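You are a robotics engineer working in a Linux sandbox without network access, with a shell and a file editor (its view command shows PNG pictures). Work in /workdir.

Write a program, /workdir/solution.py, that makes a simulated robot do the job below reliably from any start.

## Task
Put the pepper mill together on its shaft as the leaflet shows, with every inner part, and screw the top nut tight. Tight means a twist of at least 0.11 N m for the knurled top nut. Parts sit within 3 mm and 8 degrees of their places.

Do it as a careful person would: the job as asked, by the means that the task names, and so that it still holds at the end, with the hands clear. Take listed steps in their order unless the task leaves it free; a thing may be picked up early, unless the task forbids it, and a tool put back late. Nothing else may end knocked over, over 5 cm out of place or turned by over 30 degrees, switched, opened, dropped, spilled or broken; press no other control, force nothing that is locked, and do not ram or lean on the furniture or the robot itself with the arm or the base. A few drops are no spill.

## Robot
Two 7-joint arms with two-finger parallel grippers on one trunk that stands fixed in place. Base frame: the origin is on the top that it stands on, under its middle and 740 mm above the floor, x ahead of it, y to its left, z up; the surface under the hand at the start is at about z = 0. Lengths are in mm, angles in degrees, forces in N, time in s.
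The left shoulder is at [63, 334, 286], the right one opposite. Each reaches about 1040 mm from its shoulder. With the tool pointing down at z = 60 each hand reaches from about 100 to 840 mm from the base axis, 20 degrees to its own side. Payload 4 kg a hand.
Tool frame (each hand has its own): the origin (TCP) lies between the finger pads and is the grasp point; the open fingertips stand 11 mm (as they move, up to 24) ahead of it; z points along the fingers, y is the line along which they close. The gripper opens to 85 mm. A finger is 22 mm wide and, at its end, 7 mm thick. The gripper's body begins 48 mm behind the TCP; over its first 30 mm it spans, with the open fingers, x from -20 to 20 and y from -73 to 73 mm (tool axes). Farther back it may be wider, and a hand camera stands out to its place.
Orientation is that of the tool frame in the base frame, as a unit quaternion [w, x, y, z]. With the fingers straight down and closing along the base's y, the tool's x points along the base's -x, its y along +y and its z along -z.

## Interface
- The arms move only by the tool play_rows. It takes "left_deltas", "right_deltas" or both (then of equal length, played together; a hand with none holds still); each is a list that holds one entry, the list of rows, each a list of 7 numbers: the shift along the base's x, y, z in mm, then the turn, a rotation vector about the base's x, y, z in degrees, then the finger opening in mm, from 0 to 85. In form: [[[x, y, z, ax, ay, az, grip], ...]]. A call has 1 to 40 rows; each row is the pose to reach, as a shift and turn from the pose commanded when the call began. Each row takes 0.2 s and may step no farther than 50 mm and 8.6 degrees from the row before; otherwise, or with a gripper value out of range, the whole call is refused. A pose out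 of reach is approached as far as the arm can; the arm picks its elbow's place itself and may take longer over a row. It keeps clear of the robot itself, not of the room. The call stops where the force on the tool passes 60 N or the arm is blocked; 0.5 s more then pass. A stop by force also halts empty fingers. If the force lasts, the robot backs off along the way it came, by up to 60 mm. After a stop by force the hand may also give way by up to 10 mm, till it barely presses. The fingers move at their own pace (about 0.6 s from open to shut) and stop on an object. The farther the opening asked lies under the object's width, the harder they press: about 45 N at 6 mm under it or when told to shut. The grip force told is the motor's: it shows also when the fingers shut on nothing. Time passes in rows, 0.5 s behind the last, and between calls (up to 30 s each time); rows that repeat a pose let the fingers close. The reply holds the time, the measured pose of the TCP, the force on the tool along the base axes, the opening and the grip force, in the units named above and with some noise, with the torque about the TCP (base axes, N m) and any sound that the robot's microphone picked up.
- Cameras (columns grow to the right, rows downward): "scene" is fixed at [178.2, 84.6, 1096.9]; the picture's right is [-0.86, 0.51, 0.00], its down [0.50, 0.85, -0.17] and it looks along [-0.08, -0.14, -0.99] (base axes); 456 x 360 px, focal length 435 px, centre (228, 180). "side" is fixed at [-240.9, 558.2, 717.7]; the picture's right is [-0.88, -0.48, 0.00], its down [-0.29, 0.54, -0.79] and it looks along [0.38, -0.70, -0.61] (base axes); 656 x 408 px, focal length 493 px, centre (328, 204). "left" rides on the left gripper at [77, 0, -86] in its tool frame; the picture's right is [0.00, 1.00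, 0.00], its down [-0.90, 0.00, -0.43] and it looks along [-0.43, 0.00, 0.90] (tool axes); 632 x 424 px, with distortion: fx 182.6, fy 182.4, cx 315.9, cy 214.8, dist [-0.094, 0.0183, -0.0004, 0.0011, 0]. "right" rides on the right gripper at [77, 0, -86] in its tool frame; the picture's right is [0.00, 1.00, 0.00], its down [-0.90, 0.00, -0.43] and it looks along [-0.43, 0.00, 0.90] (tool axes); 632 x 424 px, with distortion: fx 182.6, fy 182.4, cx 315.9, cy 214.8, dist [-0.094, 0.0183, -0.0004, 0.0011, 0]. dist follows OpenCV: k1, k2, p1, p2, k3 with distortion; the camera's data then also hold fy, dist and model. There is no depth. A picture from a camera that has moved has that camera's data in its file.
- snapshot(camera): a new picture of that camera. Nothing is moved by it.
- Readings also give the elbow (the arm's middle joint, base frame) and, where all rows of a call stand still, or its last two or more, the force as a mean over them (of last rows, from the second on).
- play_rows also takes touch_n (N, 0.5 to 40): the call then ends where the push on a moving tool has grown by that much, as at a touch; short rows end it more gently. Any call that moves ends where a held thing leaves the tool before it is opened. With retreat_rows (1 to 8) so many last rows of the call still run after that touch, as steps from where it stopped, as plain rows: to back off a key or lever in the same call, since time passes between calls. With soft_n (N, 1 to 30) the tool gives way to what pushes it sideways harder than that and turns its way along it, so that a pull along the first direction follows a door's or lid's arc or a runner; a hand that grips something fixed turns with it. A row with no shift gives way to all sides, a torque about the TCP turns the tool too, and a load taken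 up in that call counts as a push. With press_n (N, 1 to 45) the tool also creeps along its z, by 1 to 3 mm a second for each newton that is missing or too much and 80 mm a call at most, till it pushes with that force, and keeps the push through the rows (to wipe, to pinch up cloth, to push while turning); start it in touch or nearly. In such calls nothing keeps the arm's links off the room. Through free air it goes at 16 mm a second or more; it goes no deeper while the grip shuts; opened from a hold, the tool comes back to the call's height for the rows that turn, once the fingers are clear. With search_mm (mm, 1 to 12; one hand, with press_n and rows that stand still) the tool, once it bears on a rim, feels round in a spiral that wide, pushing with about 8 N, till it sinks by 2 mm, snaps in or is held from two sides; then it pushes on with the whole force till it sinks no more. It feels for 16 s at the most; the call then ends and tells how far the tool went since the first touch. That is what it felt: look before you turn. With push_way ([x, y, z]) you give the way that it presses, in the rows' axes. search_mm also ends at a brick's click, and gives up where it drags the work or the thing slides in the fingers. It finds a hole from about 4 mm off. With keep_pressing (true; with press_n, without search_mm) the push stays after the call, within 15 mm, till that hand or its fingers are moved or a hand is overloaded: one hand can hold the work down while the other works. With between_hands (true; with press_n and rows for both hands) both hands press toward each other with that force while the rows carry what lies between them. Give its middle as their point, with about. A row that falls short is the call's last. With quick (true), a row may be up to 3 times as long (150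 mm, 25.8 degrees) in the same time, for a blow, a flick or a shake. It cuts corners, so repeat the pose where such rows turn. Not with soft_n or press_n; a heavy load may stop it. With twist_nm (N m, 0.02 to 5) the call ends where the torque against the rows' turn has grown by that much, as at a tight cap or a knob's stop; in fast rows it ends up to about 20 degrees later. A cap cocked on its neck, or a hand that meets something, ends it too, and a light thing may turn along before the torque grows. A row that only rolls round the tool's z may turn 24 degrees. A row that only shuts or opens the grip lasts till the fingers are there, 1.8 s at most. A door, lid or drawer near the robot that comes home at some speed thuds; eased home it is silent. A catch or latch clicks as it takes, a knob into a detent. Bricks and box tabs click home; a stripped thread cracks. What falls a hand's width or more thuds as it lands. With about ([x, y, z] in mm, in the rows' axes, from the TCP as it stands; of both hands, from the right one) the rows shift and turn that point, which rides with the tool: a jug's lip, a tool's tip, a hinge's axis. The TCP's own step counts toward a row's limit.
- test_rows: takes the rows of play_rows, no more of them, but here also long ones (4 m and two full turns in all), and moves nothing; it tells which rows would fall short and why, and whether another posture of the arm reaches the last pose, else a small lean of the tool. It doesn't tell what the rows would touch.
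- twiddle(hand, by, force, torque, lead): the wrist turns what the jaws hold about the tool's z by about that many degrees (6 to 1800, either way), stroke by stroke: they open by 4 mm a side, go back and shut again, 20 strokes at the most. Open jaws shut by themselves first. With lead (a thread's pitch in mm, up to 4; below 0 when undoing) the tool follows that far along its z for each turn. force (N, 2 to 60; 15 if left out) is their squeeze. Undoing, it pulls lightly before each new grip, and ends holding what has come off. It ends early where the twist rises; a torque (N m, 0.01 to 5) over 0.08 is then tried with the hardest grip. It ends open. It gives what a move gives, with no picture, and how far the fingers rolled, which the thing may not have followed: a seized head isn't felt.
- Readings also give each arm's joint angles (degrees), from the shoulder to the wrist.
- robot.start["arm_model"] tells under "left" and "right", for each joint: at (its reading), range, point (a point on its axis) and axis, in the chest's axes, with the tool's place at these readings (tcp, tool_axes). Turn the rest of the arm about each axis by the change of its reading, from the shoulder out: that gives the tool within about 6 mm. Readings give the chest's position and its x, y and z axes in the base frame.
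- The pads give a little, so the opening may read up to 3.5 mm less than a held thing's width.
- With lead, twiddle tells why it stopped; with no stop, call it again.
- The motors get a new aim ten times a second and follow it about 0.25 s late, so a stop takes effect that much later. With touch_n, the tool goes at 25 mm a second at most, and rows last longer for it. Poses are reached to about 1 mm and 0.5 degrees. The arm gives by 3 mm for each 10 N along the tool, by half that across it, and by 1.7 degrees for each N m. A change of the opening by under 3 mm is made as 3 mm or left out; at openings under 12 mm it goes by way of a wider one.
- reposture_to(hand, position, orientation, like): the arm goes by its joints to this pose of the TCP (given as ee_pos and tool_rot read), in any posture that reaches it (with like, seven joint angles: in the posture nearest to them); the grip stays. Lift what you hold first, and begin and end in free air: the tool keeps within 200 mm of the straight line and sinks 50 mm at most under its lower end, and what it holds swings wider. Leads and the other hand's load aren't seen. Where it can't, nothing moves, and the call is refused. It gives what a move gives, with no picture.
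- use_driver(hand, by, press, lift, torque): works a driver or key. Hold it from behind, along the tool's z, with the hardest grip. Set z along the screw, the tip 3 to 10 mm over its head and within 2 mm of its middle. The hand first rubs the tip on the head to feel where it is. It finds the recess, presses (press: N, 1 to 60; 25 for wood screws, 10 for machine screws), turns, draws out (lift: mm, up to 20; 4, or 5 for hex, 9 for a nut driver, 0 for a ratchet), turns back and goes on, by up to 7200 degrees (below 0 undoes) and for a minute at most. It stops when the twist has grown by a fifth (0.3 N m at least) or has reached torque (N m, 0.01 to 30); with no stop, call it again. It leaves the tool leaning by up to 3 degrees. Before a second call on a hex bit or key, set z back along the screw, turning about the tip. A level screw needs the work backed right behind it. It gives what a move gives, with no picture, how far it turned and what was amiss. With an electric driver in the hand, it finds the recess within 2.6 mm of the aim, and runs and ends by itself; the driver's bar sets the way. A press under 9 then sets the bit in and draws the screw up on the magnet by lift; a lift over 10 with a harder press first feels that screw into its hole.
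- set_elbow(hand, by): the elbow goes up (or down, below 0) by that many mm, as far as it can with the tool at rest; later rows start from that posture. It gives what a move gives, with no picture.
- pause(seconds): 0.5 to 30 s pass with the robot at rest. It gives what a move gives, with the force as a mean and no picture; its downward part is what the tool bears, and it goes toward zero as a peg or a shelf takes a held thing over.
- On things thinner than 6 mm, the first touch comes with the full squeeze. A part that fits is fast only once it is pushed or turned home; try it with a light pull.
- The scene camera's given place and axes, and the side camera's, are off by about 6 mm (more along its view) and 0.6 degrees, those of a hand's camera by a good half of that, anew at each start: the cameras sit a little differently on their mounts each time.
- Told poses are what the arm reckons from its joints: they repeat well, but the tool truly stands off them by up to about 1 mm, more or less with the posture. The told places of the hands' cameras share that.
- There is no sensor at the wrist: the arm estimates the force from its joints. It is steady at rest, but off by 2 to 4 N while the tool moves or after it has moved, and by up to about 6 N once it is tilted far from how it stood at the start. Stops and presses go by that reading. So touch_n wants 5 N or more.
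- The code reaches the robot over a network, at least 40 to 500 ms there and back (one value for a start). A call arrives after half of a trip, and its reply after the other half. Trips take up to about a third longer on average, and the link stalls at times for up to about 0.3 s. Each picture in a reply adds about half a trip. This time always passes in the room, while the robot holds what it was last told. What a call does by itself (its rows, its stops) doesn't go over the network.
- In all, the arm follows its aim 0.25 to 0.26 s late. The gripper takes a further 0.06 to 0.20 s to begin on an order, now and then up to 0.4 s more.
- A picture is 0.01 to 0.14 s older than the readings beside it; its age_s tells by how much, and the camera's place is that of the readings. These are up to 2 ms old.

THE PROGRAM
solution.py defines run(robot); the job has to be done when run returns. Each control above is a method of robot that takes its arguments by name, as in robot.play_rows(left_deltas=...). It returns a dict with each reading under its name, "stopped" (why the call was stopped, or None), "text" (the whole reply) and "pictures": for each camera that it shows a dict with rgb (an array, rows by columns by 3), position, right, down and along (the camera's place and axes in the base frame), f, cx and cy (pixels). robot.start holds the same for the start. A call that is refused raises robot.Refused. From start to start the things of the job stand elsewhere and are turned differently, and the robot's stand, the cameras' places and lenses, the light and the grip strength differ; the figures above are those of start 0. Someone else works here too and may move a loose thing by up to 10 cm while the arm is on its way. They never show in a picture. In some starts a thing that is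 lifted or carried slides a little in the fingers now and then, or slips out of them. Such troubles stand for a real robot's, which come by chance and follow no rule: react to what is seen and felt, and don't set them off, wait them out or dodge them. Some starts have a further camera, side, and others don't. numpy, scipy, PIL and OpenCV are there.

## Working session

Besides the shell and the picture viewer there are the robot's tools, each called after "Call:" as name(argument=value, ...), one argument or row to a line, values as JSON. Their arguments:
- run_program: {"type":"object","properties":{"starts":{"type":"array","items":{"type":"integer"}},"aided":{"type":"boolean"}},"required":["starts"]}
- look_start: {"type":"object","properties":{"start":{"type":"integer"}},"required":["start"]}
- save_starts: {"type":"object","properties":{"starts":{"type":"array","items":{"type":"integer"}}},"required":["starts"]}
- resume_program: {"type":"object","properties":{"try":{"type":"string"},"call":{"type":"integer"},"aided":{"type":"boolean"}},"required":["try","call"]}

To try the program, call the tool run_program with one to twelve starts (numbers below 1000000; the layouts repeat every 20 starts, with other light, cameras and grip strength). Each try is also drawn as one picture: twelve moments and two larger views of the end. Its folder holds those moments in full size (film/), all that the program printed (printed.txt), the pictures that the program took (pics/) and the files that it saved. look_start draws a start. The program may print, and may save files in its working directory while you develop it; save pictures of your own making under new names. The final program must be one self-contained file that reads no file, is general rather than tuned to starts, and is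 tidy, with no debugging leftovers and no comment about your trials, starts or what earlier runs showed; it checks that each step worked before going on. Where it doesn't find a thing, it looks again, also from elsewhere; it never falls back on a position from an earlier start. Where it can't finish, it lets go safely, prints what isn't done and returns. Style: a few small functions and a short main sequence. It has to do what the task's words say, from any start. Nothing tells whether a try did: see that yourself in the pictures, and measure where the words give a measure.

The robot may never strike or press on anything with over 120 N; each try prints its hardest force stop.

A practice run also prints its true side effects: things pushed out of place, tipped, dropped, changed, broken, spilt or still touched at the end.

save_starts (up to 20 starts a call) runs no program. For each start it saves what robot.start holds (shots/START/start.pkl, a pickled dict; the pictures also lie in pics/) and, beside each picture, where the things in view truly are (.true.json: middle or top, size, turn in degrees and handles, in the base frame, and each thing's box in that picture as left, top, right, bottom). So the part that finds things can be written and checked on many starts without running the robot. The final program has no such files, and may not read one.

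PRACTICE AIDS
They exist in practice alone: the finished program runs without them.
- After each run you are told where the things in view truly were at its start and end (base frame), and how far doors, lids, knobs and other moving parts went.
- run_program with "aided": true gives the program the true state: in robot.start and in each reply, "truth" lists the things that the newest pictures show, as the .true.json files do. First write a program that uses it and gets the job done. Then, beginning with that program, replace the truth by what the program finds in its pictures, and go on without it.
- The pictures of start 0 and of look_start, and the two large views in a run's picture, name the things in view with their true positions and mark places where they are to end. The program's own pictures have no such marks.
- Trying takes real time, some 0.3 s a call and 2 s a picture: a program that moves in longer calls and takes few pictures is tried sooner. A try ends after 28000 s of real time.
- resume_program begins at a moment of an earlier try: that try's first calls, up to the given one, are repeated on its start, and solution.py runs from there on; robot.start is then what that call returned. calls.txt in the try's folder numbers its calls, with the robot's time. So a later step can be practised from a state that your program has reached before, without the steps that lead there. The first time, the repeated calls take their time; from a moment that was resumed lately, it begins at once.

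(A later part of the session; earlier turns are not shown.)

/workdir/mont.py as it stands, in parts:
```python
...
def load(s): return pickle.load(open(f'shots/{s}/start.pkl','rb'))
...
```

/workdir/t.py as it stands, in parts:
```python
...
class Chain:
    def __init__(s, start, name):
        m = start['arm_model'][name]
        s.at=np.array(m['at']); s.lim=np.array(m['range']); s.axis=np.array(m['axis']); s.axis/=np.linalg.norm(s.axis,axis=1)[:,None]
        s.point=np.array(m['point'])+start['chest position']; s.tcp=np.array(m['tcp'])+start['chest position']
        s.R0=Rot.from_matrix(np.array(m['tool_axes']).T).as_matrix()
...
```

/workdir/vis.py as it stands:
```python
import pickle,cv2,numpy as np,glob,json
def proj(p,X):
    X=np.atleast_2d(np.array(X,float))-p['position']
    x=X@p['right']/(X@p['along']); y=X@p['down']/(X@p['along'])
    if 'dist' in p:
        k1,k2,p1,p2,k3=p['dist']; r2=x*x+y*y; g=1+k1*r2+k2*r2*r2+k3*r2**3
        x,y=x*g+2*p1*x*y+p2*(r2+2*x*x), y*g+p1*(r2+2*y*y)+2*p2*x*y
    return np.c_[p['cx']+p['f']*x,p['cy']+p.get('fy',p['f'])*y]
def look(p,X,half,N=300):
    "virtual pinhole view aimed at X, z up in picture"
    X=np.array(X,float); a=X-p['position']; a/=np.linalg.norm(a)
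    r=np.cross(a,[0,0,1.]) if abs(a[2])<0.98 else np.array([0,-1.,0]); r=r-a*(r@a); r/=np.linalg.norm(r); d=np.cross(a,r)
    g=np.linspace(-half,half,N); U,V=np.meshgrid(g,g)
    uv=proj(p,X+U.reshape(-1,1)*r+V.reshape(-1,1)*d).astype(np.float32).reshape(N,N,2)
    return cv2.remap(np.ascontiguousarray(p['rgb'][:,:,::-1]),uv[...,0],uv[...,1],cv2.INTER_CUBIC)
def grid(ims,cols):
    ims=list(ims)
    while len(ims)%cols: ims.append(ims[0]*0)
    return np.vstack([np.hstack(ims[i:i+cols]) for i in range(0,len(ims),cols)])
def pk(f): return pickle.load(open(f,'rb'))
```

View /workdir/v/a.png

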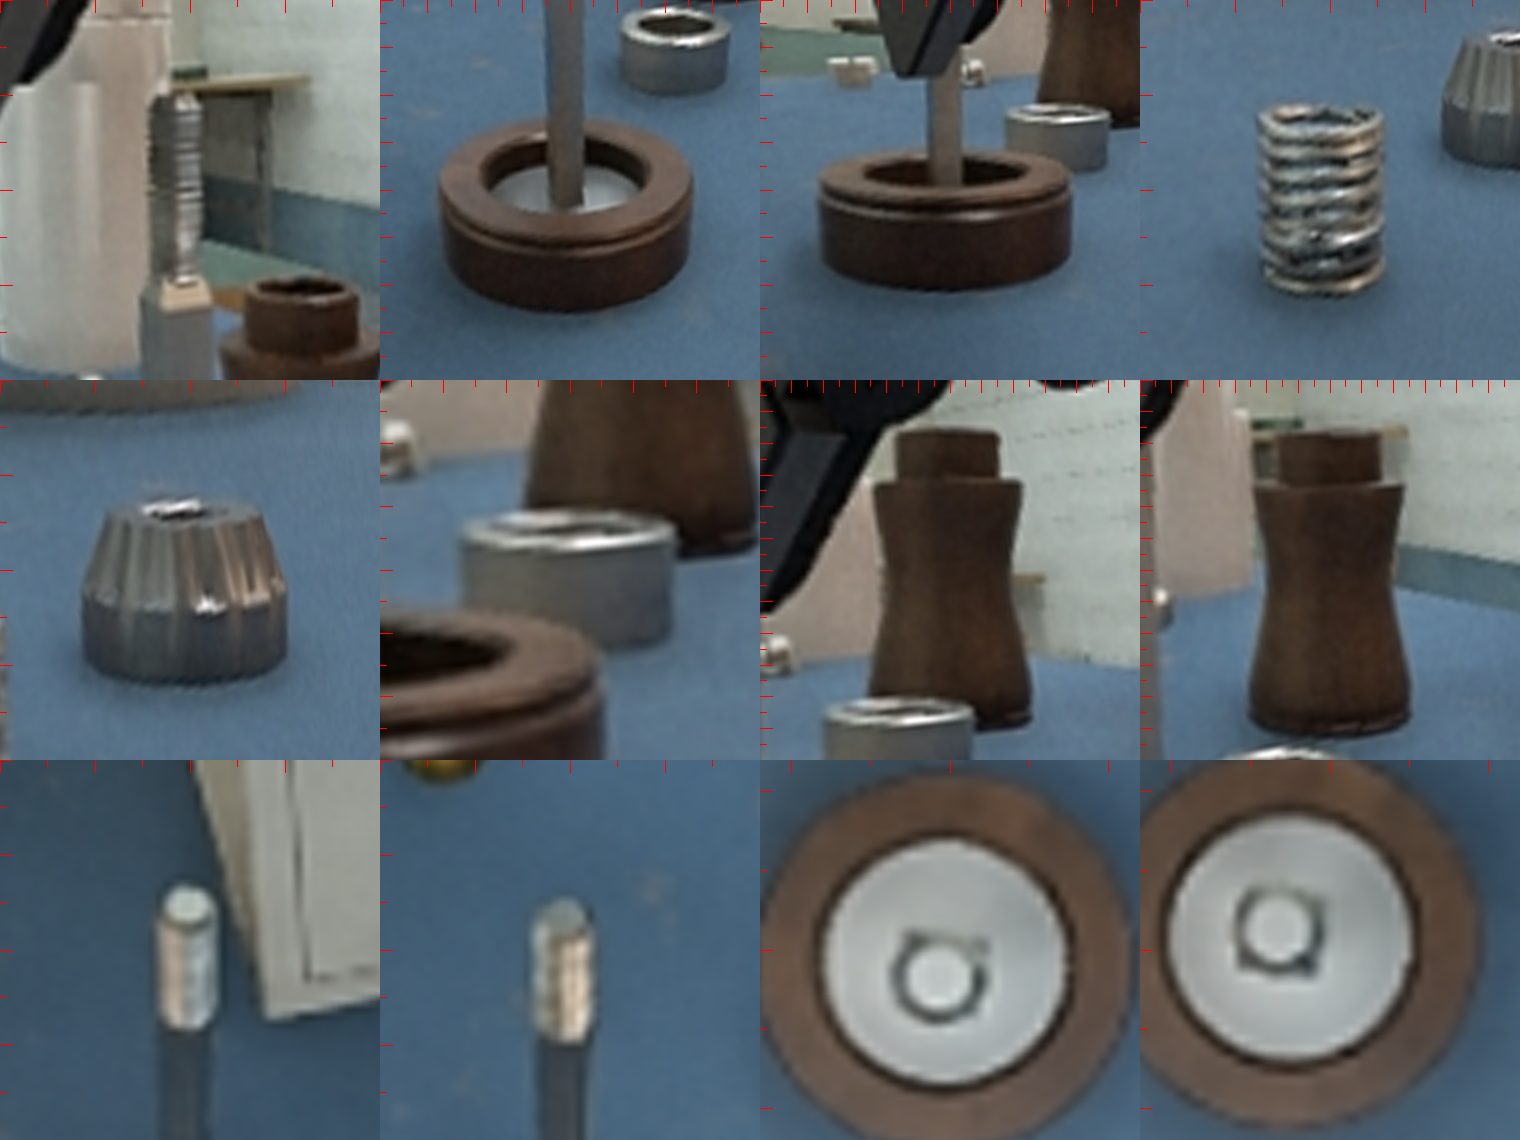

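```bash
cd /workdir
cat > cal0.py <<'E'
from scipy.optimize import least_squares
def proj(p,X):
    X=np.array(X,float)-p['position']
    x=X@p['right']/(X@p['along']); y=X@p['down']/(X@p['along'])
    if 'dist' in p:
        k1,k2,p1,p2,k3=p['dist']; r2=x*x+y*y; g=1+k1*r2+k2*r2*r2+k3*r2**3
        x,y=x*g+2*p1*x*y+p2*(r2+2*x*x), y*g+p1*(r2+2*y*y)+2*p2*x*y
    return np.stack([p['cx']+p['f']*x,p['cy']+p.get('fy',p['f'])*y],-1)
def rect(p,c,z,half,res):
    g=np.arange(-half,half+res/2,res); X,Y=np.meshgrid(c[0]+g,c[1]+g)
    uv=proj(p,np.stack([X,Y,0*X+z],-1)).astype(np.float32)
    return cv2.remap(p['rgb'].astype(np.float32),uv[...,0],uv[...,1],cv2.INTER_CUBIC)
def circ(p,c,z,radii,reach=6,res=0.25):
    half=max(radii)+reach+2
    im=rect(p,c,z,half,res); im=np.sqrt(np.clip(im,0,None))
    gx=cv2.Sobel(im,cv2.CV_32F,1,0); gy=cv2.Sobel(im,cv2.CV_32F,0,1)
    a=np.linspace(0,2*np.pi,72,endpoint=False); n=int(reach/res); m=(im.shape[0]-1)/2; S=0
    for r in radii:
        for t in a:
            M=np.float32([[1,0,m-n+r/res*np.cos(t)],[0,1,m-n+r/res*np.sin(t)]])
            w=lambda g:cv2.warpAffine(g,M,(2*n+1,2*n+1),flags=cv2.INTER_LINEAR|cv2.WARP_INVERSE_MAP)
            S=S+np.sqrt(np.linalg.norm(w(gx)*np.cos(t)+w(gy)*np.sin(t),axis=2))
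    j,i=np.unravel_index(S[1:-1,1:-1].argmax(),(2*n-1,2*n-1)); j+=1;i+=1
    sub=lambda a,b,c:(a-c)/(2*(a-2*b+c))
    return np.array([c[0]+(i-n+sub(*S[j,i-1:i+2]))*res,c[1]+(j-n+sub(*S[j-1:j+2,i]))*res,z]),S[j,i]/72/len(radii)
def corr(p,x):
    A=np.array([p['right'],p['down'],p['along']]); q=dict(p)
    q['position']=p['position']+x[:3]@A
    q['right'],q['down'],q['along']=Rot.from_rotvec(x[3:6],degrees=True).as_matrix().T@A
    return q
E
cat lib0.py cal0.py > t.py; cat >> t.py <<'E'
np.set_printoptions(precision=2,suppress=True,linewidth=150)
d='runs/005_start18/'
P={n:pickle.load(open(d+n+'.pkl','rb')) for n in 'c0 c1 c2 c3 d0 d1 d2 d3'.split()}
LM={'foot':([265,93],18,[17.5,25.5]),'ring':([195,20],18,[12,16]),'collet':([298,-61],8,[3.5,9.5]),'cone':([183,147],16,[8]),'collar':([96,192],10,[17,25]),'tip':([265,93],159,[2.2])}
obs=[]
for n,p in P.items():
    for k,(l,(c,z,rs)) in enumerate(LM.items()):
        uv=proj(p,[*c,z])
        if not(20<uv[0]<612 and 15<uv[1]<240): continue
        X,s=circ(p,c,z,rs,reach=4 if l=='tip' else 7); obs.append((p,k,proj(p,X),n,l,X,s))
def res(x):
    r=[(proj(corr(p,x),[*x[6+2*k:8+2*k],list(LM.values())[k][1]])-uv) for p,k,uv,*_ in obs]
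    return np.r_[np.ravel(r)/0.2,x[:3]/3,x[3:6]/0.3]
s=least_squares(res,np.r_[np.zeros(6),np.ravel([v[0] for v in LM.values()])],loss='soft_l1')
print(s.x)
for o,r in zip(obs,s.fun[:-6].reshape(-1,2)*0.2): print(o[3],o[4],o[5],round(float(o[6]),2),r)
E
python3 t.py
```

```text
[ -0.27   0.16   3.28  -0.58   0.18  -0.51 265.96  93.62 196.07  21.15 298.32 -60.07 183.17 147.96  96.88 191.78 265.91  93.2 ]
c0 foot [262.16  93.28  18.  ] 1.79 [0.13 0.17]
c0 ring [191.01  21.29  18.  ] 3.17 [-0.28  0.22]
c0 collet [293.13 -61.42   8.  ] 3.09 [-0.01  0.08]
c0 cone [179.2  149.46  16.  ] 3.71 [-0.18  0.16]
c0 collar [ 91.77 195.29  10.  ] 2.57 [-0.51  0.35]
c0 tip [264.9   93.18 159.  ] 3.66 [-0.37 -0.37]
c1 foot [265.74  97.27  18.  ] 1.78 [0.08 0.07]
c1 ring [194.5  25.6  18. ] 3.0 [0.28 0.21]
c1 cone [182.67 152.77  16.  ] 3.37 [0.04 0.03]
c1 collar [ 95.96 197.85  10.  ] 2.7 [-0.13 -0.04]
c1 tip [265.62  94.46 159.  ] 2.19 [ 0.03 -0.11]
c2 foot [269.48  94.01  18.  ] 2.0 [ 0.17 -0.03]
c2 ring [198.48  21.31  18.  ] 3.19 [-0.12 -0.14]
c2 collet [300.64 -61.9    8.  ] 3.47 [-0.08 -0.08]
c2 cone [186.74 149.38  16.  ] 2.62 [ 0.13 -0.2 ]
c2 tip [266.86  93.47 159.  ] 2.93 [-0.05 -0.47]
c3 foot [266.18  89.68  18.  ] 2.2 [0.04 0.25]
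c3 ring [195.16  17.02  18.  ] 3.43 [0.26 0.52]
c3 collet [297.56 -65.85   8.  ] 3.7 [0.08 0.1 ]
c3 cone [183.6  144.94  16.  ] 3.33 [0.15 0.24]
c3 collar [ 97.41 189.72  10.  ] 2.42 [0.12 0.11]
c3 tip [266.35  91.77 159.  ] 4.11 [0.17 0.08]
d0 foot [262.1   94.15  18.  ] 2.24 [-0.   -0.27]
d0 ring [190.56  21.37  18.  ] 3.68 [-0.06 -0.35]
d0 collet [293.11 -60.88   8.  ] 2.82 [-0.28 -0.15]
d0 cone [178.46 150.07  16.  ] 3.77 [ 0.04 -0.24]
d0 tip [263.17  93.64 159.  ] 3.89 [-0.05 -0.07]
d1 foot [266.49  97.94  18.  ] 2.23 [0.02 0.1 ]
d1 ring [195.16  25.4   18.  ] 3.46 [ 0.14 -0.  ]
d1 collet [297.43 -56.7    8.  ] 2.31 [0.1 0.1]
d1 cone [183.13 153.66  16.  ] 3.69 [ 0.02 -0.02]
d1 collar [ 96.07 199.01  10.  ] 2.61 [-0.1  -0.07]
d1 tip [266.26  96.2  159.  ] 3.91 [0.14 0.41]
d2 foot [270.08  92.93  18.  ] 2.06 [-0.1  -0.07]
d2 ring [198.82  20.41  18.  ] 3.31 [-0.13 -0.1 ]
d2 collet [301.55 -62.95   8.  ] 3.23 [-0.02 -0.04]
d2 cone [187.11 148.51  16.  ] 3.13 [-0.07 -0.09]
d2 collar [101.31 193.43  10.  ] 2.32 [ 0.11 -0.02]
d2 tip [268.71  92.64 159.  ] 3.41 [-0.26 -0.03]
d3 foot [265.56  89.46  18.  ] 2.0 [ 0.11 -0.04]
d3 ring [193.98  16.55  18.  ] 3.61 [ 0.13 -0.01]
d3 cone [182.47 144.96  16.  ] 3.33 [0.08 0.05]
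d3 collar [ 95.96 189.77  10.  ] 2.46 [0.01 0.05]
d3 tip [265.53  90.38 159.  ] 3.11 [0.   0.07]
```

```bash
cd /workdir; python3 - <<'E'
from vis import *
d='runs/004_start18/'
p0=pk(d+'p0.pkl');p1=pk(d+'p1.pkl')
def ray(p,uv):
    K=np.array([[p['f'],0,p['cx']],[0,p['fy'],p['cy']],[0,0,1]])
    x,y=cv2.undistortPoints(np.float32([[uv]]),K,np.array(p['dist']))[0,0]
    d=x*p['right']+y*p['down']+p['along']; return d/np.linalg.norm(d)
s=632/868
def tri(a,b):
    A=0;B=0
    for p,uv in((p0,(a[0]*s,(a[1]-434)*s)),(p1,((b[0]-868)*s,(b[1]-434)*s))):
        r=ray(p,uv); M=np.eye(3)-np.outer(r,r); A=A+M; B=B+M@p['position']
    return np.linalg.solve(A,B).round(0)
print(tri((340,683),(1358,702)),tri((310,717),(1324,670)),tri((445,776),(1241,764)))
ims=[]
for z in (0,50,100,120):
  for p in (p0,p1):
    g=np.arange(-130,130,0.7);X,Y=np.meshgrid(g,g)
    uv=proj(p,np.c_[X.ravel(),Y.ravel(),0*X.ravel()+z]).astype(np.float32).reshape(*X.shape,2)
    im=cv2.remap(np.ascontiguousarray(p['rgb'][:,:,::-1]),uv[...,0],uv[...,1],cv2.INTER_CUBIC)
    im=(255*(im/255)**0.6).astype(np.uint8)
    for a in range(-120,130,20):
        for b in range(-120,130,20): cv2.circle(im,(int((a+130)/.7),int((b+130)/.7)),2 if a==b==0 else 1,(0,0,255),-1)
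    ims.append(im)
cv2.imwrite('v/a.png',grid(ims[0::2]+ims[1::2],4))
E
```

```text
[ 71. -26.  98.] [ 73.  27. 101.] [-80.   2. 113.]
```

View /workdir/v/a.png

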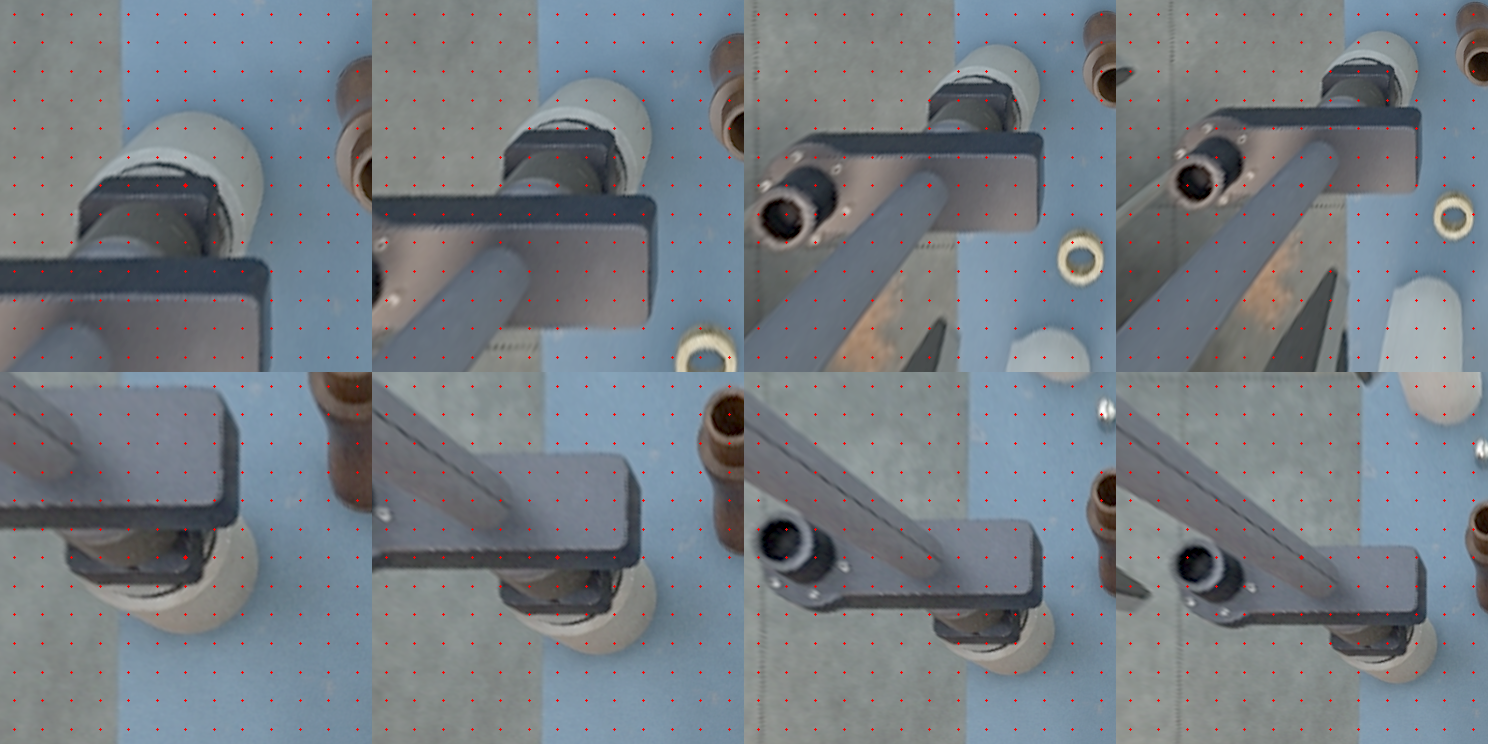

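```bash
cd /workdir
mkdir -p src; cat > src/a_head.py <<'E'
"""Puts the pepper mill together on its shaft and screws the top nut tight.

Lengths are in mm and angles in degrees, in the robot's base frame.
"""
from collections import namedtuple

import cv2
import numpy as np
from scipy.optimize import least_squares
from scipy.spatial.transform import Rotation

UP = np.array([0.0, 0.0, 1.0])
CAMERA = np.array([77.0, 0.0, -86.0])
TRAVEL_Z = 215.0


class Trouble(Exception):
    """A step did not work."""

E
cat > src/b_motion.py <<'E'

# ---------------------------------------------------------------- geometry and clearance

def attitude(yaw, lean=0.0):
    """The tool pointing down, turned by yaw; with a lean above 0 its camera is on the upper side."""
    angles = np.stack(np.broadcast_arrays(yaw, np.add(lean, 180.0)), axis=-1)
    return Rotation.from_euler("ZY", angles, degrees=True)


def fingertip(opening):
    """How far the fingertips stand ahead of the TCP."""
    return 24.0 - 0.9 * (57.0 - np.sqrt(57.0 ** 2 - (opening / 2 - 4.7) ** 2))


def hand_spheres(opening):
    """Spheres (x, y, z, radius; tool frame) that cover the gripper, its cameras and the wrist."""
    y, tip = opening / 2, fingertip(opening)
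    half = [(x, y + 3.5, tip - back, 3.5) for x in (-7.5, 0, 7.5) for back in (3.5, 12)]
    half += [(x, *rest) for x in (-6, 6) for rest in (
        (y + 6, tip - 24, 6), (y + 15, tip - 42, 13), (0.6 * y + 30, tip - 62, 13), (0.3 * y + 47, tip - 86, 13))]
    half += [(0, 20, -68, 20), (56, 24, -155, 27), (-44, 6, -94, 17), (80, 4, -95, 22)]
    axis = [(0, 0, z, r) for z, r in ((-112, 40), (-150, 42), (-190, 46), (-230, 48), (-270, 48))]
    return np.array(half + [(x, -y, z, r) for x, y, z, r in half] + axis)


def cylinder_gaps(points, cylinders):
    """Distances from points to upright cylinders (x, y, radius, bottom, top), along a new last axis."""
    x, y, radius, bottom, top = np.array(cylinders, np.float32).T
    p = points[..., None].astype(np.float32)
    out = np.hypot(p[..., 0, :] - x, p[..., 1, :] - y) - radius
    up = np.maximum(bottom - p[..., 2, :], p[..., 2, :] - top)
    return np.hypot(np.maximum(out, 0), np.maximum(up, 0)) + np.minimum(np.maximum(out, up), 0)


def leaflet_gap(points, leaflet):
    """Distance from points to the leaflet: a wedge behind its front edge (x, y of the middle, heading)."""
    x, y, heading = leaflet
    back, side, z = np.moveaxis((points - [x, y, 0]) @ Rotation.from_euler("z", heading, degrees=True).as_matrix(), -1, 0)
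    return np.max([0.5 * z - 0.866 * back, back - 200, np.abs(side) - 210, z - 270], axis=0) - 8


POST = [(0, 0, 52, 0, 38), (0, 0, 36, 0, 80), (0, 0, 16, 0, 1100), (-75, 0, 32, 78, 118),
        (-35, 0, 30, 78, 100), (30, 0, 29, 78, 100), (60, 13, 18, 78, 100), (60, -13, 18, 78, 100)]


class Chain:
    """An arm's kinematics, for many postures at once."""

    def __init__(self, model, chest):
        self.at, self.range = np.array(model["at"]), np.array(model["range"])
        self.axis = np.array(model["axis"]) / np.linalg.norm(model["axis"], axis=1)[:, None]
        self.point, self.tcp = np.add(model["point"], chest), np.add(model["tcp"], chest)
        self.tool = Rotation.from_matrix(np.transpose(model["tool_axes"])).as_matrix()

    def forward(self, q):
        """TCPs, tool axes, joint points and joint axes of the postures q."""
        turn, shift, points, axes = np.tile(np.eye(3), (len(q), 1, 1)), 0.0, [], []
        for i in range(7):
            points.append(turn @ self.point[i] + shift)
            axes.append(turn @ self.axis[i])
            turn = turn @ Rotation.from_rotvec(np.outer(q[:, i] - self.at[i], self.axis[i]), degrees=True).as_matrix()
            shift = points[-1] - turn @ self.point[i]
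        return turn @ self.tcp + shift, turn @ self.tool, np.stack(points, 1), np.stack(axes, 1)

    def solve(self, tcp, axes, q=None):
        """Postures with the elbow up (or near q) for these poses, and which of them get there."""
        rounds = 30 if q is None else 8
        if q is None:
            x, y, _ = (tcp - 309 * axes[:, :, 2] - self.point[0]).T
            q = np.tile([0.0, 25, 0, 110, 0, 45, 0], (len(axes), 1))
            q[:, 0] = np.degrees(np.arctan2(y, x)) * self.axis[0, 2]
        for _ in range(rounds):
            at, tool, points, joints = self.forward(q)
            miss = np.c_[(tcp - at) / 200, Rotation.from_matrix(axes @ tool.transpose(0, 2, 1)).as_rotvec()]
            jacobian = np.concatenate([np.cross(joints, at[:, None] - points) / 200, joints], 2)
            weighted = jacobian * np.array([1, 1, 0.05, 1, 1, 1, 3])[:, None]
            square = weighted.transpose(0, 2, 1) @ jacobian + 1e-3 * np.eye(6)
            step = np.degrees(weighted @ np.linalg.solve(square, miss[..., None]))[..., 0]
            q = q + step / np.maximum(1, np.abs(step).max(1) / 25)[:, None]
            q[:, 6] = (q[:, 6] + 180) % 360 - 180
            q[:, :6] = np.clip(q[:, :6], self.range[:6, 0] + 3, self.range[:6, 1] - 3)
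        return q, (np.linalg.norm(miss, axis=1) < 0.005) & (np.abs(q[:, 6]) < 160)

    def spheres(self, q, hand):
        """Centres and radii of spheres that cover the hand, the forearm and the upper arm."""
        tcp, tool, points, _ = self.forward(q)
        links = [points[:, a] + k * (points[:, b] - points[:, a])
                 for a, b, ks in ((5, 3, np.arange(0, 1, 0.2)), (3, 1, np.arange(0, 0.9, 0.12))) for k in ks]
        centres = np.concatenate([tcp[:, None] + hand[:, :3] @ tool.transpose(0, 2, 1), np.stack(links, 1)], 1)
        return centres, np.r_[hand[:, 3], np.full(len(links), 52.0)]


# ---------------------------------------------------------------- an arm

class Arm:
    """One arm with its gripper and camera."""

    def __init__(self, cell, name):
        self.cell, self.name, self.side = cell, name, 1 if name == "left" else -1
        self.chain = Chain(cell.state["arm_model"][name], cell.state["chest position"])
        self.opening, self.load, self.mount = 85.0, None, np.zeros(6)

    def read(self, what):
        return np.array(self.cell.state[f"{self.name}_{what}"], float)

    @property
    def tcp(self):
        return self.read("ee_pos")

    @property
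    def turn(self):
        return Rotation.from_quat(np.roll(self.read("tool_rot"), -1))

    def shape(self, opening=None):
        """Spheres that cover the hand and what it holds."""
        spheres = hand_spheres(self.opening if opening is None else opening)
        return spheres if self.load is None else np.vstack([spheres, self.load.spheres])

    def clearance(self, q, shape, skip=None):
        """The least gap, for each posture, between the arm and all around it."""
        centres, radii = self.chain.spheres(q, shape)
        other = self.cell.other(self)
        others, other_radii = other.chain.spheres(other.read("joint angles")[None], other.shape())
        balls = [(x, y, 0.9 * r, z - 0.7 * r, z + 0.7 * r) for (x, y, z), r in zip(others[0], other_radii) if r > 18]
        gaps = cylinder_gaps(centres, self.cell.obstacles(skip) + balls + [(*other.chain.point[0, :2], 48, 0, 335)]).min(-1)
        gaps = np.minimum(gaps, leaflet_gap(centres, self.cell.leaflet))
        gaps = np.minimum(gaps, centres[..., 2] + np.where(centres[..., 2] > radii, 8, 0))
        own = cylinder_gaps(centres[:, :len(shape)], [(*self.chain.point[0, :2], 48, 0, 335)])[..., 0]
        return np.minimum((gaps - radii).min(1), (own - shape[:, 3]).min(1))

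    def rows(self, poses):
        """Rows that lead from the present pose through the poses (TCP, turn, opening)."""
        tcp, turn = self.tcp, self.turn
        return [[*map(float, p - tcp), *map(float, (r * turn.inv()).as_rotvec(degrees=True)), float(opening)]
                for p, r, opening in poses]

    def play(self, poses, **options):
        """Follows the poses; returns why the arm was stopped, or None."""
        for first in range(0, len(poses), 40):
            part = poses[first:first + 40]
            stopped = self.cell.call("play_rows", **{f"{self.name}_deltas": [self.rows(part)]}, **options)
            self.opening = part[-1][2]
            if stopped:
                return stopped

    def line(self, tcp=None, turn=None, opening=None, step=30.0, hold=1):
        """Poses along a straight line from the present pose."""
        shift = np.zeros(3) if tcp is None else tcp - self.tcp
        spin = np.zeros(3) if turn is None else (turn * self.turn.inv()).as_rotvec()
        count = int(max(np.linalg.norm(shift) / step, np.linalg.norm(spin) / np.radians(7))) + 1
        return [(self.tcp + k * shift, Rotation.from_rotvec(k * spin) * self.turn, self.opening if opening is None else opening)
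                for k in np.minimum(np.arange(1, count + hold + 1) / count, 1)]

    def move(self, tcp=None, turn=None, opening=None, step=30.0, hold=1, **options):
        return self.play(self.line(tcp, turn, opening, step, hold), **options)

    def settle(self, tcp, turn):
        """Moves to a pose nearby and trims what is left of the error."""
        for _ in range(4):
            stopped = self.move(tcp, turn, step=15.0, hold=2)
            if stopped:
                raise Trouble(stopped)
            if np.linalg.norm(self.tcp - tcp) < 0.3:
                return

    def route(self, goal):
        """Postures that lead clear of everything from the present one to goal."""
        start, shape = self.read("joint angles"), self.shape()
        need = min(15.0, self.clearance(np.array([start, goal]), shape).min() - 2)
        vias = (start + goal) / 2 + np.random.default_rng(0).normal(size=(300, 7)) * np.outer(
            np.linspace(0, 1, 300), [60, 30, 10, 35, 15, 25, 50]) ** 1.0
        for via in np.clip(vias, self.chain.range[:, 0] + 5, self.chain.range[:, 1] - 5):
            path = np.vstack([np.linspace(start, via, 25), np.linspace(via, goal, 25)[1:]])
            if self.clearance(path, shape).min() >= need:
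                return start, via, goal
        raise Trouble(f"no free way for the {self.name} arm")

    def travel(self, goal, opening=None):
        """Takes the arm to the posture goal."""
        opening = self.opening if opening is None else opening
        start, via, goal = self.route(goal)
        tcps, tools, _, _ = self.chain.forward(np.vstack([np.linspace(start, via, 200), np.linspace(via, goal, 200)]))
        turns = Rotation.from_matrix(tools)
        effort = np.cumsum(np.r_[0, np.maximum(np.linalg.norm(np.diff(tcps, axis=0), axis=1) / 38,
                                               (turns[1:] * turns[:-1].inv()).magnitude() / np.radians(7))])
        picks = np.searchsorted(effort, np.linspace(0, effort[-1], int(effort[-1]) + 2)[1:] - 1e-9)
        stopped = self.play([(tcps[i], turns[i], opening) for i in [*picks, picks[-1]]])
        astray = np.abs(self.read("joint angles") - goal)
        print("   travel", self.name, len(picks), tcps[-1].round(), "miss", np.linalg.norm(self.tcp - tcps[-1]).round(1), astray.round(), stopped)
        if stopped:
            raise Trouble(stopped)
        if astray[[1, 3, 4, 5]].max() > 15 or astray[6] > 15 or np.linalg.norm(self.tcp - tcps[-1]) > 8:
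            self.cell.call("reposture_to", hand=self.name, position=tcps[-1].tolist(),
                           orientation=np.roll(turns[-1].as_quat(), 1).tolist(), like=goal.tolist())

    def choose(self, paths, axes, cost, shape, skip=None):
        """Ranks tool paths (candidates, waypoints, 3) with their tool axes by cost and clearance.

        Returns (score, candidate, first posture) for each that the arm can follow, the best first.
        """
        alive, first, q, gap = np.arange(len(paths)), None, None, np.full(len(paths), np.inf)
        for k in range(paths.shape[1]):
            before = q
            q, reached = self.chain.solve(paths[alive, k], axes[alive], q)
            first = q if first is None else first
            if before is not None:
                reached &= np.abs(q - before).max(1) < 45
            gap[alive] = np.minimum(gap[alive], self.clearance(q, shape, skip))
            keep = reached & (gap[alive] > 0)
            alive, q = alive[keep], q[keep]
            first = first[keep]
            if not len(alive):
                return []
        strain = np.maximum(np.abs(q[:, [3, 5, 6]]) - [135, 100, 130], 0).sum(1) + np.maximum(30 - q[:, 3], 0)
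        way = np.abs(first - self.read("joint angles")).max(1)
        score = cost[alive] + 150 / (gap[alive] + 1) + 0.3 * strain + 0.01 * way
        return [(score[i], alive[i], first[i]) for i in np.argsort(score)]

    def park(self):
        """Takes the arm out to its own side."""
        q, _ = self.chain.solve(np.array([[190.0, 640 * self.side, 380]]), attitude([150 * self.side]).as_matrix())
        if np.abs(q[0] - self.read("joint angles"))[:6].max() > 20:
            q[0, 6] = np.clip(self.read("joint angles")[6], -90, 90)
            self.travel(q[0])

E
cat > exp2.py <<'E'
import pickle
Load=namedtuple('Load','spheres')
SIZE={'foot':(27,18),'cone':(11,16),'ring':(16.5,18),'spring':(6.5,18),'body':(26,92),'collar':(25.5,10),'bush':(16,17),'disc':(15,9),'head':(26,40),'collet':(10.5,8),'nut':(10.5,18)}
class Cell:
    def __init__(s,robot):
        s.robot=robot; s.state=dict(robot.start); s.pos={}; s.yaw={}
        for t in robot.start['truth']:
            n=t['name'].split()[-1]
            if n in SIZE: s.pos[n]=np.array([*t['centre'][:2],0.]); s.yaw[n]=t['yaw']
            if n=='leaflet':
                h=t['yaw']+90; s.leaflet=(t['centre'][0]-96*np.cos(np.radians(h)),t['centre'][1]-96*np.sin(np.radians(h)),h)
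        s.arms=[Arm(s,'left'),Arm(s,'right')]
    def other(s,a): return s.arms[a is s.arms[0]]
    def call(s,name,**k):
        r=getattr(s.robot,name)(**k); s.state.update(r); s.reply=r
        extra=[l for l in r['text'].split('\n') if not l.startswith(('t:','left_','right_','chest','left joints','right joints','taken'))]
        if extra: print('      >>',name,extra)
        return r['stopped']
    def obstacles(s,skip=None):
        o=list(POST)
        for n,p in s.pos.items():
            if n!=skip: o.append((p[0],p[1],SIZE[n][0],p[2],p[2]+SIZE[n][1]))
        if skip!='foot': o.append((*s.pos['foot'][:2],5,0,159))
        return o
    def truth(s,*names):
        for t in s.state['truth']:
            if t['name'].split()[-1] in names: print('      truth',t['name'],t['centre'],t['yaw'],t['tilt'],t['foot_top_z'])
def picture(arm,name=None):
    arm.cell.call('snapshot',camera=arm.name); p=arm.cell.reply['pictures'][arm.name]
    if name:
        p['tcp']=arm.tcp;p['R']=arm.turn.as_matrix();p['w']=arm.read('grip_width');p['truth']=arm.cell.state['truth'];p['mount']=arm.mount
        pickle.dump(p,open(name+'.pkl','wb'))
    return corr(p,arm.mount)
CIRC={'foot':(18,[17.5,25.5]),'ring':(18,[12,16]),'collet':(8,[3.5,9.5]),'cone':(16,[8]),'collar':(10,[17,25]),'bush':(17,[4.5,16]),'disc':(9,[15]),'spring':(18,[4.7,6.5]),'body':(92,[13,16.5]),'head':(40,[4.5]),'nut':(11,[10.5])}
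def calibrate(arm):
    c=arm.cell; c.other(arm).park(); obs=[]; names=['foot','ring','collet','cone','collar','bush','disc']
    for yaw in (0,90,180,270):
        q,ok=arm.chain.solve(np.array([[230.,0,215]]),attitude([yaw*arm.side]).as_matrix()); arm.travel(q[0]); c.call('pause',seconds=0.5)
        p=picture(arm)
        for k,n in enumerate(names):
            z,rs=CIRC[n]; uv=proj(p,c.pos[n]+z*UP)
            if 20<uv[0]<612 and 15<uv[1]<240:
                X,sc=circ(p,c.pos[n],z,rs,reach=7); obs.append((p,k,proj(p,X)))
    def res(x):
        r=[(proj(corr(p,x),[*x[6+2*k:8+2*k],CIRC[names[k]][0]])-uv) for p,k,uv in obs]
        return np.r_[np.ravel(r)/0.2,x[:3]/3,x[3:6]/0.3]
    s=least_squares(res,np.r_[np.zeros(6),np.ravel([c.pos[n][:2] for n in names])],loss='cauchy')
    arm.mount=s.x[:6]; print('mount',arm.name,list(s.x[:6].round(3)),len(obs),np.median(abs(s.fun))*.2)
Rot=Rotation
E
cat > build_exp.sh <<'E'
cat src/a_head.py src/b_motion.py cal0.py exp2.py $1 > solution.py
E
cat > e3.py <<'E'
GRIP={'cone':(22,1.5),'ring':(33,7),'spring':(13,7),'body':(33,79),'collar':(51,1.5),'bush':(32,8),'disc':(30,1.5),'head':(52,10),'collet':(21,1.5),'nut':(21,2)}
def pick(c,n):
    d,tipz=GRIP[n]; op=min(85,d+18); z=tipz+fingertip(d); P=c.pos[n]+z*UP
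    yaws=np.arange(0,360,15.); R=attitude(yaws); paths=np.array([[P*[1,1,0]+h*UP for h in np.linspace(max(215,z+130),z,6)]]*len(yaws))
    best=None
    for a in sorted(c.arms,key=lambda a:-np.linalg.norm(a.chain.point[0,:2]-P[:2])):
        c.other(a).park()
        r=a.choose(paths,R.as_matrix(),0*yaws,hand_spheres(op),n)
        if r: break
    sc,i,q=r[0]; print('pick',n,a.name,yaws[i],sc)
    a.travel(q,op); a.settle(P+(SIZE[n][1]-tipz+15)*UP,R[i]); p=picture(a,'pre_'+n)
    X,s=circ(p,c.pos[n],*CIRC[n]); print('   seen',X,s,'truth',c.pos[n])
    P=np.r_[X[:2],z]; a.settle(P+10*UP,R[i]); a.settle(P,R[i]); print('   at',a.tcp,a.read('wrist_force'))
    a.move(opening=max(0,d-8),hold=4); print('   width',a.read('grip_width'),a.read('grip_force'),a.tcp,a.read('wrist_force'))
    picture(a,'grip_'+n)
    a.load=Load(np.array([[0,0,z-h,SIZE[n][0]] for h in np.linspace(SIZE[n][0]*.6,SIZE[n][1],3)])); del c.pos[n]
    a.move(paths[i,0],R[i]); picture(a,'lift_'+n); c.truth(n)
    return a,z,yaws[i]
def fit(c,n,a,z,yaw0,seat):
    F=c.pos['foot']; yaws=np.arange(0,360,15.)
    if n in('cone','disc'): yaws=(yaw0+c.yaw['foot']-c.yaw[n]+np.arange(4)*90.)%360
    R=attitude(yaws); paths=np.array([[F+(z+h)*UP for h in (200,170)]]*len(yaws))
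    sc,i,q=a.choose(paths,R.as_matrix(),0*yaws,hand_spheres(a.opening),'foot')[0]
    a.travel(q); R=R[i]; off=R.apply(CAMERA)*[1,1,0]
    a.settle(F+(z+170)*UP-off,R); p=picture(a,'tip_'+n)
    X,s=circ(p,F,159,[2.2],reach=4); print('   tip',X,s)
    T=X*[1,1,0]
    a.settle(T+(z+162)*UP,R); picture(a,'over_'+n); print('   over',a.tcp,a.read('wrist_force'))
    low=max(seat+z+0.5,114)
    st=a.move(T+low*UP,R,step=3,touch_n=6); print('   down',st,a.tcp,'bottom',a.tcp[2]-z,a.read('wrist_force')); picture(a,'down_'+n); c.truth(n,'foot')
    a.move(opening=GRIP[n][0]+14,hold=4); a.load=None; picture(a,'rel_'+n); c.truth(n,'foot')
    a.move(T+225*UP,R); picture(a,'up_'+n); c.truth(n,'foot')
def run(robot):
    c=Cell(robot)
    for a in c.arms: calibrate(a)
    for n,seat in (('cone',9),('ring',9),('spring',25),('body',18),('collar',94),('bush',103)):
        fit(c,n,*pick(c,n),seat)
E
sh build_exp.sh e3.py
```

```text
(no output)
```

Call:
run_program(
  starts=[18],
  aided=true,
)

```text
start 18: the program ran to its end; ended at 395 s after 240 calls; force stops 0; side effects: none; picture: runs/006_start18/film.png
truly, at the start (base frame, mm): pepper mill foot middle [265.0, 93.0, 80.0], turned 82.0 degrees; grinding cone middle [183.0, 147.0, 8.0], turned 149.0 degrees; grinding ring middle [195.0, 20.0, 9.0], turned -147.0 degrees; mill spring middle [237.0, 159.0, 9.0], turned -163.0 degrees; mill body middle [127.0, -62.0, 46.0], turned 135.0 degrees; maple collar middle [96.0, 192.0, 5.0], turned 153.0 degrees; guide bush middle [176.0, -279.0, 9.0], turned 117.0 degrees; drive disc middle [415.0, 246.0, 5.0], turned -41.0 degrees; mill head middle [227.0, 373.0, 20.0], turned -98.0 degrees; brass collet middle [298.0, -61.0, 4.0], turned -167.0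 degrees; knurled top nut middle [108.0, -234.0, 9.0], turned 0.0 degrees; leaflet middle [476.0, -109.0, 133.0], turned -78.0 degrees
truly, at the end (base frame, mm): pepper mill foot middle [266.0, 93.0, 80.0], turned 82.0 degrees; grinding cone middle [266.0, 93.0, 18.0], turned 83.0 degrees; grinding ring middle [197.0, 19.0, 9.0], turned -153.0 degrees; mill spring middle [266.0, 94.0, 35.0], turned -117.0 degrees; mill body middle [261.0, 94.0, 64.0], turned 150.0 degrees; maple collar middle [262.0, 94.0, 110.0], turned 154.0 degrees; guide bush middle [266.0, 93.0, 118.0], turned -150.0 degrees; drive disc middle [415.0, 246.0, 5.0], turned -41.0 degrees; mill head middle [227.0, 373.0, 20.0], turned -98.0 degrees; brass collet middle [298.0, -61.0, 4.0], turned -167.0 degrees; knurled top nut middle [108.0, -234.0, 9.0], turned 0.0 degrees; leaflet middle [476.0, -109.0, 133.0], turned -78.0 degrees; padauk handle middle [210.0, -690.0, 40.0], turned 90.0 degrees; blackwood handle middle [300.0, -690.0, 40.0], turned 90.0 degrees; boxwood handle middle [210.0, -780.0, 40.0], turned 90.0 degrees; purpleheart handle middle [300.0, -780.0, 40.0], turned 90.0 degrees
ravel right 6 [265.  93. 222.] miss 0.7 [1. 0. 1. 0. 0. 0. 0.] None
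   tip [266.9530522   94.10139643 159.        ] 3.5037577445385737
   over [267.   94.2 183.2] [-1.7  2.1  0.7]
      >> play_rows ["stopped in row 21 (right hand): the force on the tool changed by as much as was asked; the commanded pose now lies on the row's line, as far along as the tool got"]
   down stopped in row 21 (right hand): the force on the tool changed by as much as was asked; the commanded pose now lies on the row's line, as far along as the tool got [266.9  94.6 129. ] bottom 107.0375503140804 [-1.4 -0.1  0.7]
      truth pepper mill foot [266.0, 93.0, 80.0] 82.0 0 [0.0, 159.0]
      truth maple collar [264.0, 94.0, 112.0] 155.0 13 [99.0, 125.0]
      truth pepper mill foot [266.0, 93.0, 80.0] 82.0 0 [0.0, 159.0]
      truth maple collar [263.0, 94.0, 110.0] 153.0 24 [91.0, 129.0]
      truth pepper mill foot [266.0, 93.0, 80.0] 82.0 0 [0.0, 159.0]
      truth maple collar [263.0, 94.0, 110.0] 153.0 24 [91.0, 129.0]
   travel right 26 [ 190. -640.  380.] miss 0.6 [53.  0. 57.  2.  2.  0.  4.] None
pick bush left 150.0 8.810727612664856
   travel left 36 [ 176. -279.  215.] miss 0.9 [3. 1. 9. 0. 7. 0. 4.] None
   seen [ 177.19083142 -278.80655121   17.        ] 3.5869001651419348 truth [ 176. -279.    0.]
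   at [ 177.3 -279.    31. ] [-0.5 -0.8  0.7]
   width 32.0 31.2 [ 177.3 -279.    31. ] [-0.5 -0.9  0.9]
      truth guide bush [174.0, -279.0, 193.0] 118.0 0 [185.0, 202.0]
   travel left 13 [265.  93. 231.] miss 1.1 [11.  0. 12.  1.  2.  0.  2.] None
   tip [266.53668893  93.03072283 159.        ] 3.422616164054525
   over [266.7  93.  192.8] [ 1.7 -2.7  0.1]
      >> play_rows ["stopped in row 19 (left hand): the force on the tool changed by as much as was asked; the commanded pose now lies on the row's line, as far along as the tool got"]
   down stopped in row 19 (left hand): the force on the tool changed by as much as was asked; the commanded pose now lies on the row's line, as far along as the tool got [266.2  93.6 143.1] bottom 112.11818320704789 [ 0.  -1.5  1.9]
      truth pepper mill foot [266.0, 93.0, 80.0] 82.0 0 [0.0, 159.0]
      truth guide bush [265.0, 92.0, 127.0] -150.0 0 [119.0, 136.0]
      truth pepper mill foot [266.0, 93.0, 80.0] 82.0 0 [0.0, 159.0]
      truth guide bush [266.0, 93.0, 118.0] -150.0 3 [109.0, 128.0]
      truth pepper mill foot [266.0, 93.0, 80.0] 82.0 0 [0.0, 159.0]
      truth guide bush [266.0, 93.0, 118.0] -150.0 3 [109.0, 128.0]
```

```bash
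cd /workdir; cut -c1-200 runs/006_start18/printed.txt | head -90
```

```text
   travel right 23 [ 190. -640.  380.] miss 0.9 [10.  0. 11.  0.  1.  0.  1.] None
   travel left 16 [230.  -0. 215.] miss 0.6 [46. 14. 66.  1. 30.  7. 31.] None
   travel left 13 [230.   0. 215.] miss 0.5 [11.  0. 14.  0.  4.  0.  4.] None
   travel left 13 [230.  -0. 215.] miss 0.6 [23.  1. 29.  1.  8.  1.  9.] None
   travel left 13 [230.   0. 215.] miss 0.4 [38.  4. 49.  1. 16.  2. 18.] None
mount left [np.float64(0.609), np.float64(1.115), np.float64(-0.051), np.float64(-0.239), np.float64(0.122), np.float64(0.039)] 20 0.06303121902124076
   travel left 23 [190. 640. 380.] miss 0.9 [50.  0. 53.  1.  2.  0.  4.] None
   travel right 23 [230.  -0. 215.] miss 0.9 [45. 13. 63.  1. 27.  6. 28.] None
   travel right 13 [230.  -0. 215.] miss 1.0 [11.  0. 13.  0.  3.  0.  4.] None
   travel right 13 [230.   0. 215.] miss 1.0 [23.  1. 29.  1.  9.  1. 10.] None
   travel right 13 [230.  -0. 215.] miss 1.1 [38.  4. 49.  1. 16.  3. 18.] None
mount right [np.float64(0.394), np.float64(3.703), np.float64(0.499), np.float64(-0.057), np.float64(-0.058), np.float64(-0.032)] 20 0.04427992399790526
   travel left 1 [190. 640. 380.] miss 0.4 [49.  0. 53.  1.  2.  0.  3.] None
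pick cone right 180.0 13.198274647163307
   travel right 13 [183. 147. 215.] miss 0.2 [12.  1. 19.  1. 11.  1.  9.] None
   seen [179.74072826 147.93757559  16.        ] 3.050843503657667 truth [183. 147.   0.]
   at [179.7 147.9  25.3] [0.1 0.5 1. ]
   width 21.6 25.8 [179.7 147.8  25.2] [-0.1  0.9  1.4]
      truth grinding cone [186.0, 146.0, 198.0] 149.0 1 [190.0, 206.0]
   travel right 10 [265.  93. 225.] miss 0.4 [2. 0. 2. 1. 1. 1. 1.] None
   tip [264.90252799  93.78089491 159.        ] 2.951917243059577
   over [265.4  93.3 187.7] [-0.9  3.  -1. ]
   down None [264.7  93.9 114.1] bottom 88.91430494736782 [-0.5  1.8  0.4]
      truth pepper mill foot [265.0, 91.0, 80.0] 82.0 1 [0.0, 160.0]
      truth grinding cone [266.0, 91.0, 97.0] 81.0 0 [89.0, 105.0]
      truth pepper mill foot [266.0, 93.0, 80.0] 82.0 0 [0.0, 159.0]
      truth grinding cone [266.0, 93.0, 18.0] 83.0 0 [10.0, 26.0]
      truth pepper mill foot [266.0, 93.0, 80.0] 82.0 0 [0.0, 159.0]
      truth grinding cone [266.0, 93.0, 18.0] 83.0 0 [10.0, 26.0]
   travel left 1 [190. 640. 380.] miss 0.5 [49.  1. 53.  2.  2.  0.  4.] None
pick ring right 165.0 8.619341669589346
   travel right 8 [195.  20. 215.] miss 0.5 [12.  1. 15.  0.  5.  0.  5.] None
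   seen [193.31073945  21.2443223   18.        ] 2.5652532173795772 truth [195.  20.   0.]
   at [192.7  21.7  30.3] [-0.3  1.4  0.2]
   width 33.5 34.0 [192.7  21.7  30.2] [-0.5  2.  -0.1]
      >> play_rows ['stopped in row 4 (right hand): the held thing left the tool; the commanded pose is now the measured one']
      truth grinding ring [197.0, 19.0, 9.0] -153.0 0 [0.0, 18.0]
   travel right 6 [265.  93. 230.] miss 0.5 [6. 0. 9. 0. 4. 0. 4.] None
   tip [265.71162719  92.9097891  159.        ] 3.2042495528688644
   over [265.9  92.7 191.6] [-0.9  1.7 -0.6]
   down None [265.3  93.  114. ] bottom 84.11130007661086 [ 0.1 -0.8  1.9]
      truth pepper mill foot [266.0, 93.0, 80.0] 82.0 0 [0.0, 159.0]
      truth grinding ring [197.0, 19.0, 9.0] -153.0 0 [0.0, 18.0]
      truth pepper mill foot [266.0, 93.0, 80.0] 82.0 0 [0.0, 159.0]
      truth grinding ring [197.0, 19.0, 9.0] -153.0 0 [0.0, 18.0]
      truth pepper mill foot [266.0, 93.0, 80.0] 82.0 0 [0.0, 159.0]
      truth grinding ring [197.0, 19.0, 9.0] -153.0 0 [0.0, 18.0]
   travel left 1 [190. 640. 380.] miss 0.6 [49.  0. 53.  1.  2.  0.  4.] None
pick spring right 240.0 9.740767431716929
   travel right 13 [237. 159. 215.] miss 0.7 [16.  3. 29.  1. 18.  2. 14.] None
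   seen [236.03376567 157.45950298  18.        ] 3.324189198310142 truth [237. 159.   0.]
   at [236.  158.   31.3] [-0.2 -0.4  1.7]
   width 13.7 31.1 [235.9 158.   31.2] [ 0.2 -0.4  1.1]
      truth mill spring [237.0, 160.0, 193.0] -163.0 1 [184.0, 202.0]
   travel right 2 [265.  93. 231.] miss 0.3 [0. 0. 1. 0. 0. 0. 0.] None
   tip [262.01657177  92.75271411 159.        ] 3.186787754284799
   over [261.4  92.8 193. ] [-2.1  0.6  0.2]
      >> play_rows ["stopped in row 4 (right hand): the force on the tool changed by as much as was asked; the commanded pose now lies on the row's line, as far along as the tool got"]
   down stopped in row 4 (right hand): the force on the tool changed by as much as was asked; the commanded pose now lies on the row's line, as far along as the tool got [261.7  93.5 189.9] bottom 158
      truth pepper mill foot [266.0, 93.0, 80.0] 82.0 0 [0.0, 159.0]
      truth mill spring [263.0, 95.0, 168.0] -163.0 0 [159.0, 177.0]
      truth pepper mill foot [266.0, 93.0, 80.0] 82.0 0 [0.0, 159.0]
      truth mill spring [266.0, 94.0, 35.0] -117.0 0 [26.0, 44.0]
      truth pepper mill foot [266.0, 93.0, 80.0] 82.0 0 [0.0, 159.0]
      truth mill spring [266.0, 94.0, 35.0] -117.0 0 [26.0, 44.0]
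   travel right 26 [ 190. -640.  380.] miss 0.7 [48.  0. 52.  1.  2.  0.  4.] None
pick body left 135.0 3.9932998111928457
   travel left 28 [127. -62. 232.] miss 0.8 [16.  2. 22.  1.  8.  1.  8.] None
   seen [128.42563113 -61.04149671  92.        ] 2.471021271994926 truth [127. -62.   0.]
   at [128.6 -61.  102.3] [ 0.8 -1.6 -0.1]
   width 33.1 34.1 [128.5 -61.2 102.3] [ 0.6 -1.4  2.6]
      truth mill body [126.0, -62.0, 175.0] 135.0 1 [129.0, 222.0]
   travel left 6 [265.  93. 302.] miss 0.8 [10.  0. 10.  0.  0.  0.  1.] None
   tip [261.07592178  94.80564818 159.        ] 2.8005847138996947
   over [260.8  94.2 264.6] [-0.1 -0.9 -1.3]
   down None [261.1  94.6 120. ] bottom 18.11130007661086 [-0.2 -0.8  1. ]
      truth pepper mill foot [266.0, 93.0, 80.0] 82.0 0 [0.0, 159.0]
      truth mill body [260.0, 94.0, 64.0] 150.0 0 [18.0, 110.0]
      truth pepper mill foot [266.0, 93.0, 80.0] 82.0 0 [0.0, 159.0]
      truth mill body [261.0, 94.0, 64.0] 150.0 0 [18.0, 110.0]
      truth pepper mill foot [266.0, 93.0, 80.0] 82.0 0 [0.0, 159.0]
      truth mill body [261.0, 94.0, 64.0] 150.0 0 [18.0, 110.0]
   travel left 19 [190. 640. 380.] miss 0.6 [41.  0. 45.  1.  2.  0.  3.] None
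pick collar right 0.0 11.374010406770127
   travel right 37 [ 96. 192. 215.] miss 0.8 [15.  3. 26.  1. 16.  2. 12.] None
   seen [ 99.96638068 192.50878689  10.        ] 2.2852959404874365 truth [ 96. 192.   0.]
   at [ 99.5 192.5  21.5] [-0.1  2.3  0.1]
   width 51.5 32.5 [ 99.5 192.6  22.4] [-0.1  2.2  0.3]
      truth maple collar [93.0, 192.0, 197.0] 153.0 1 [192.0, 203.0]
   travel right 6 [265.  93. 222.] miss 0.7 [1. 0. 1. 0. 0. 0. 0.] None
```

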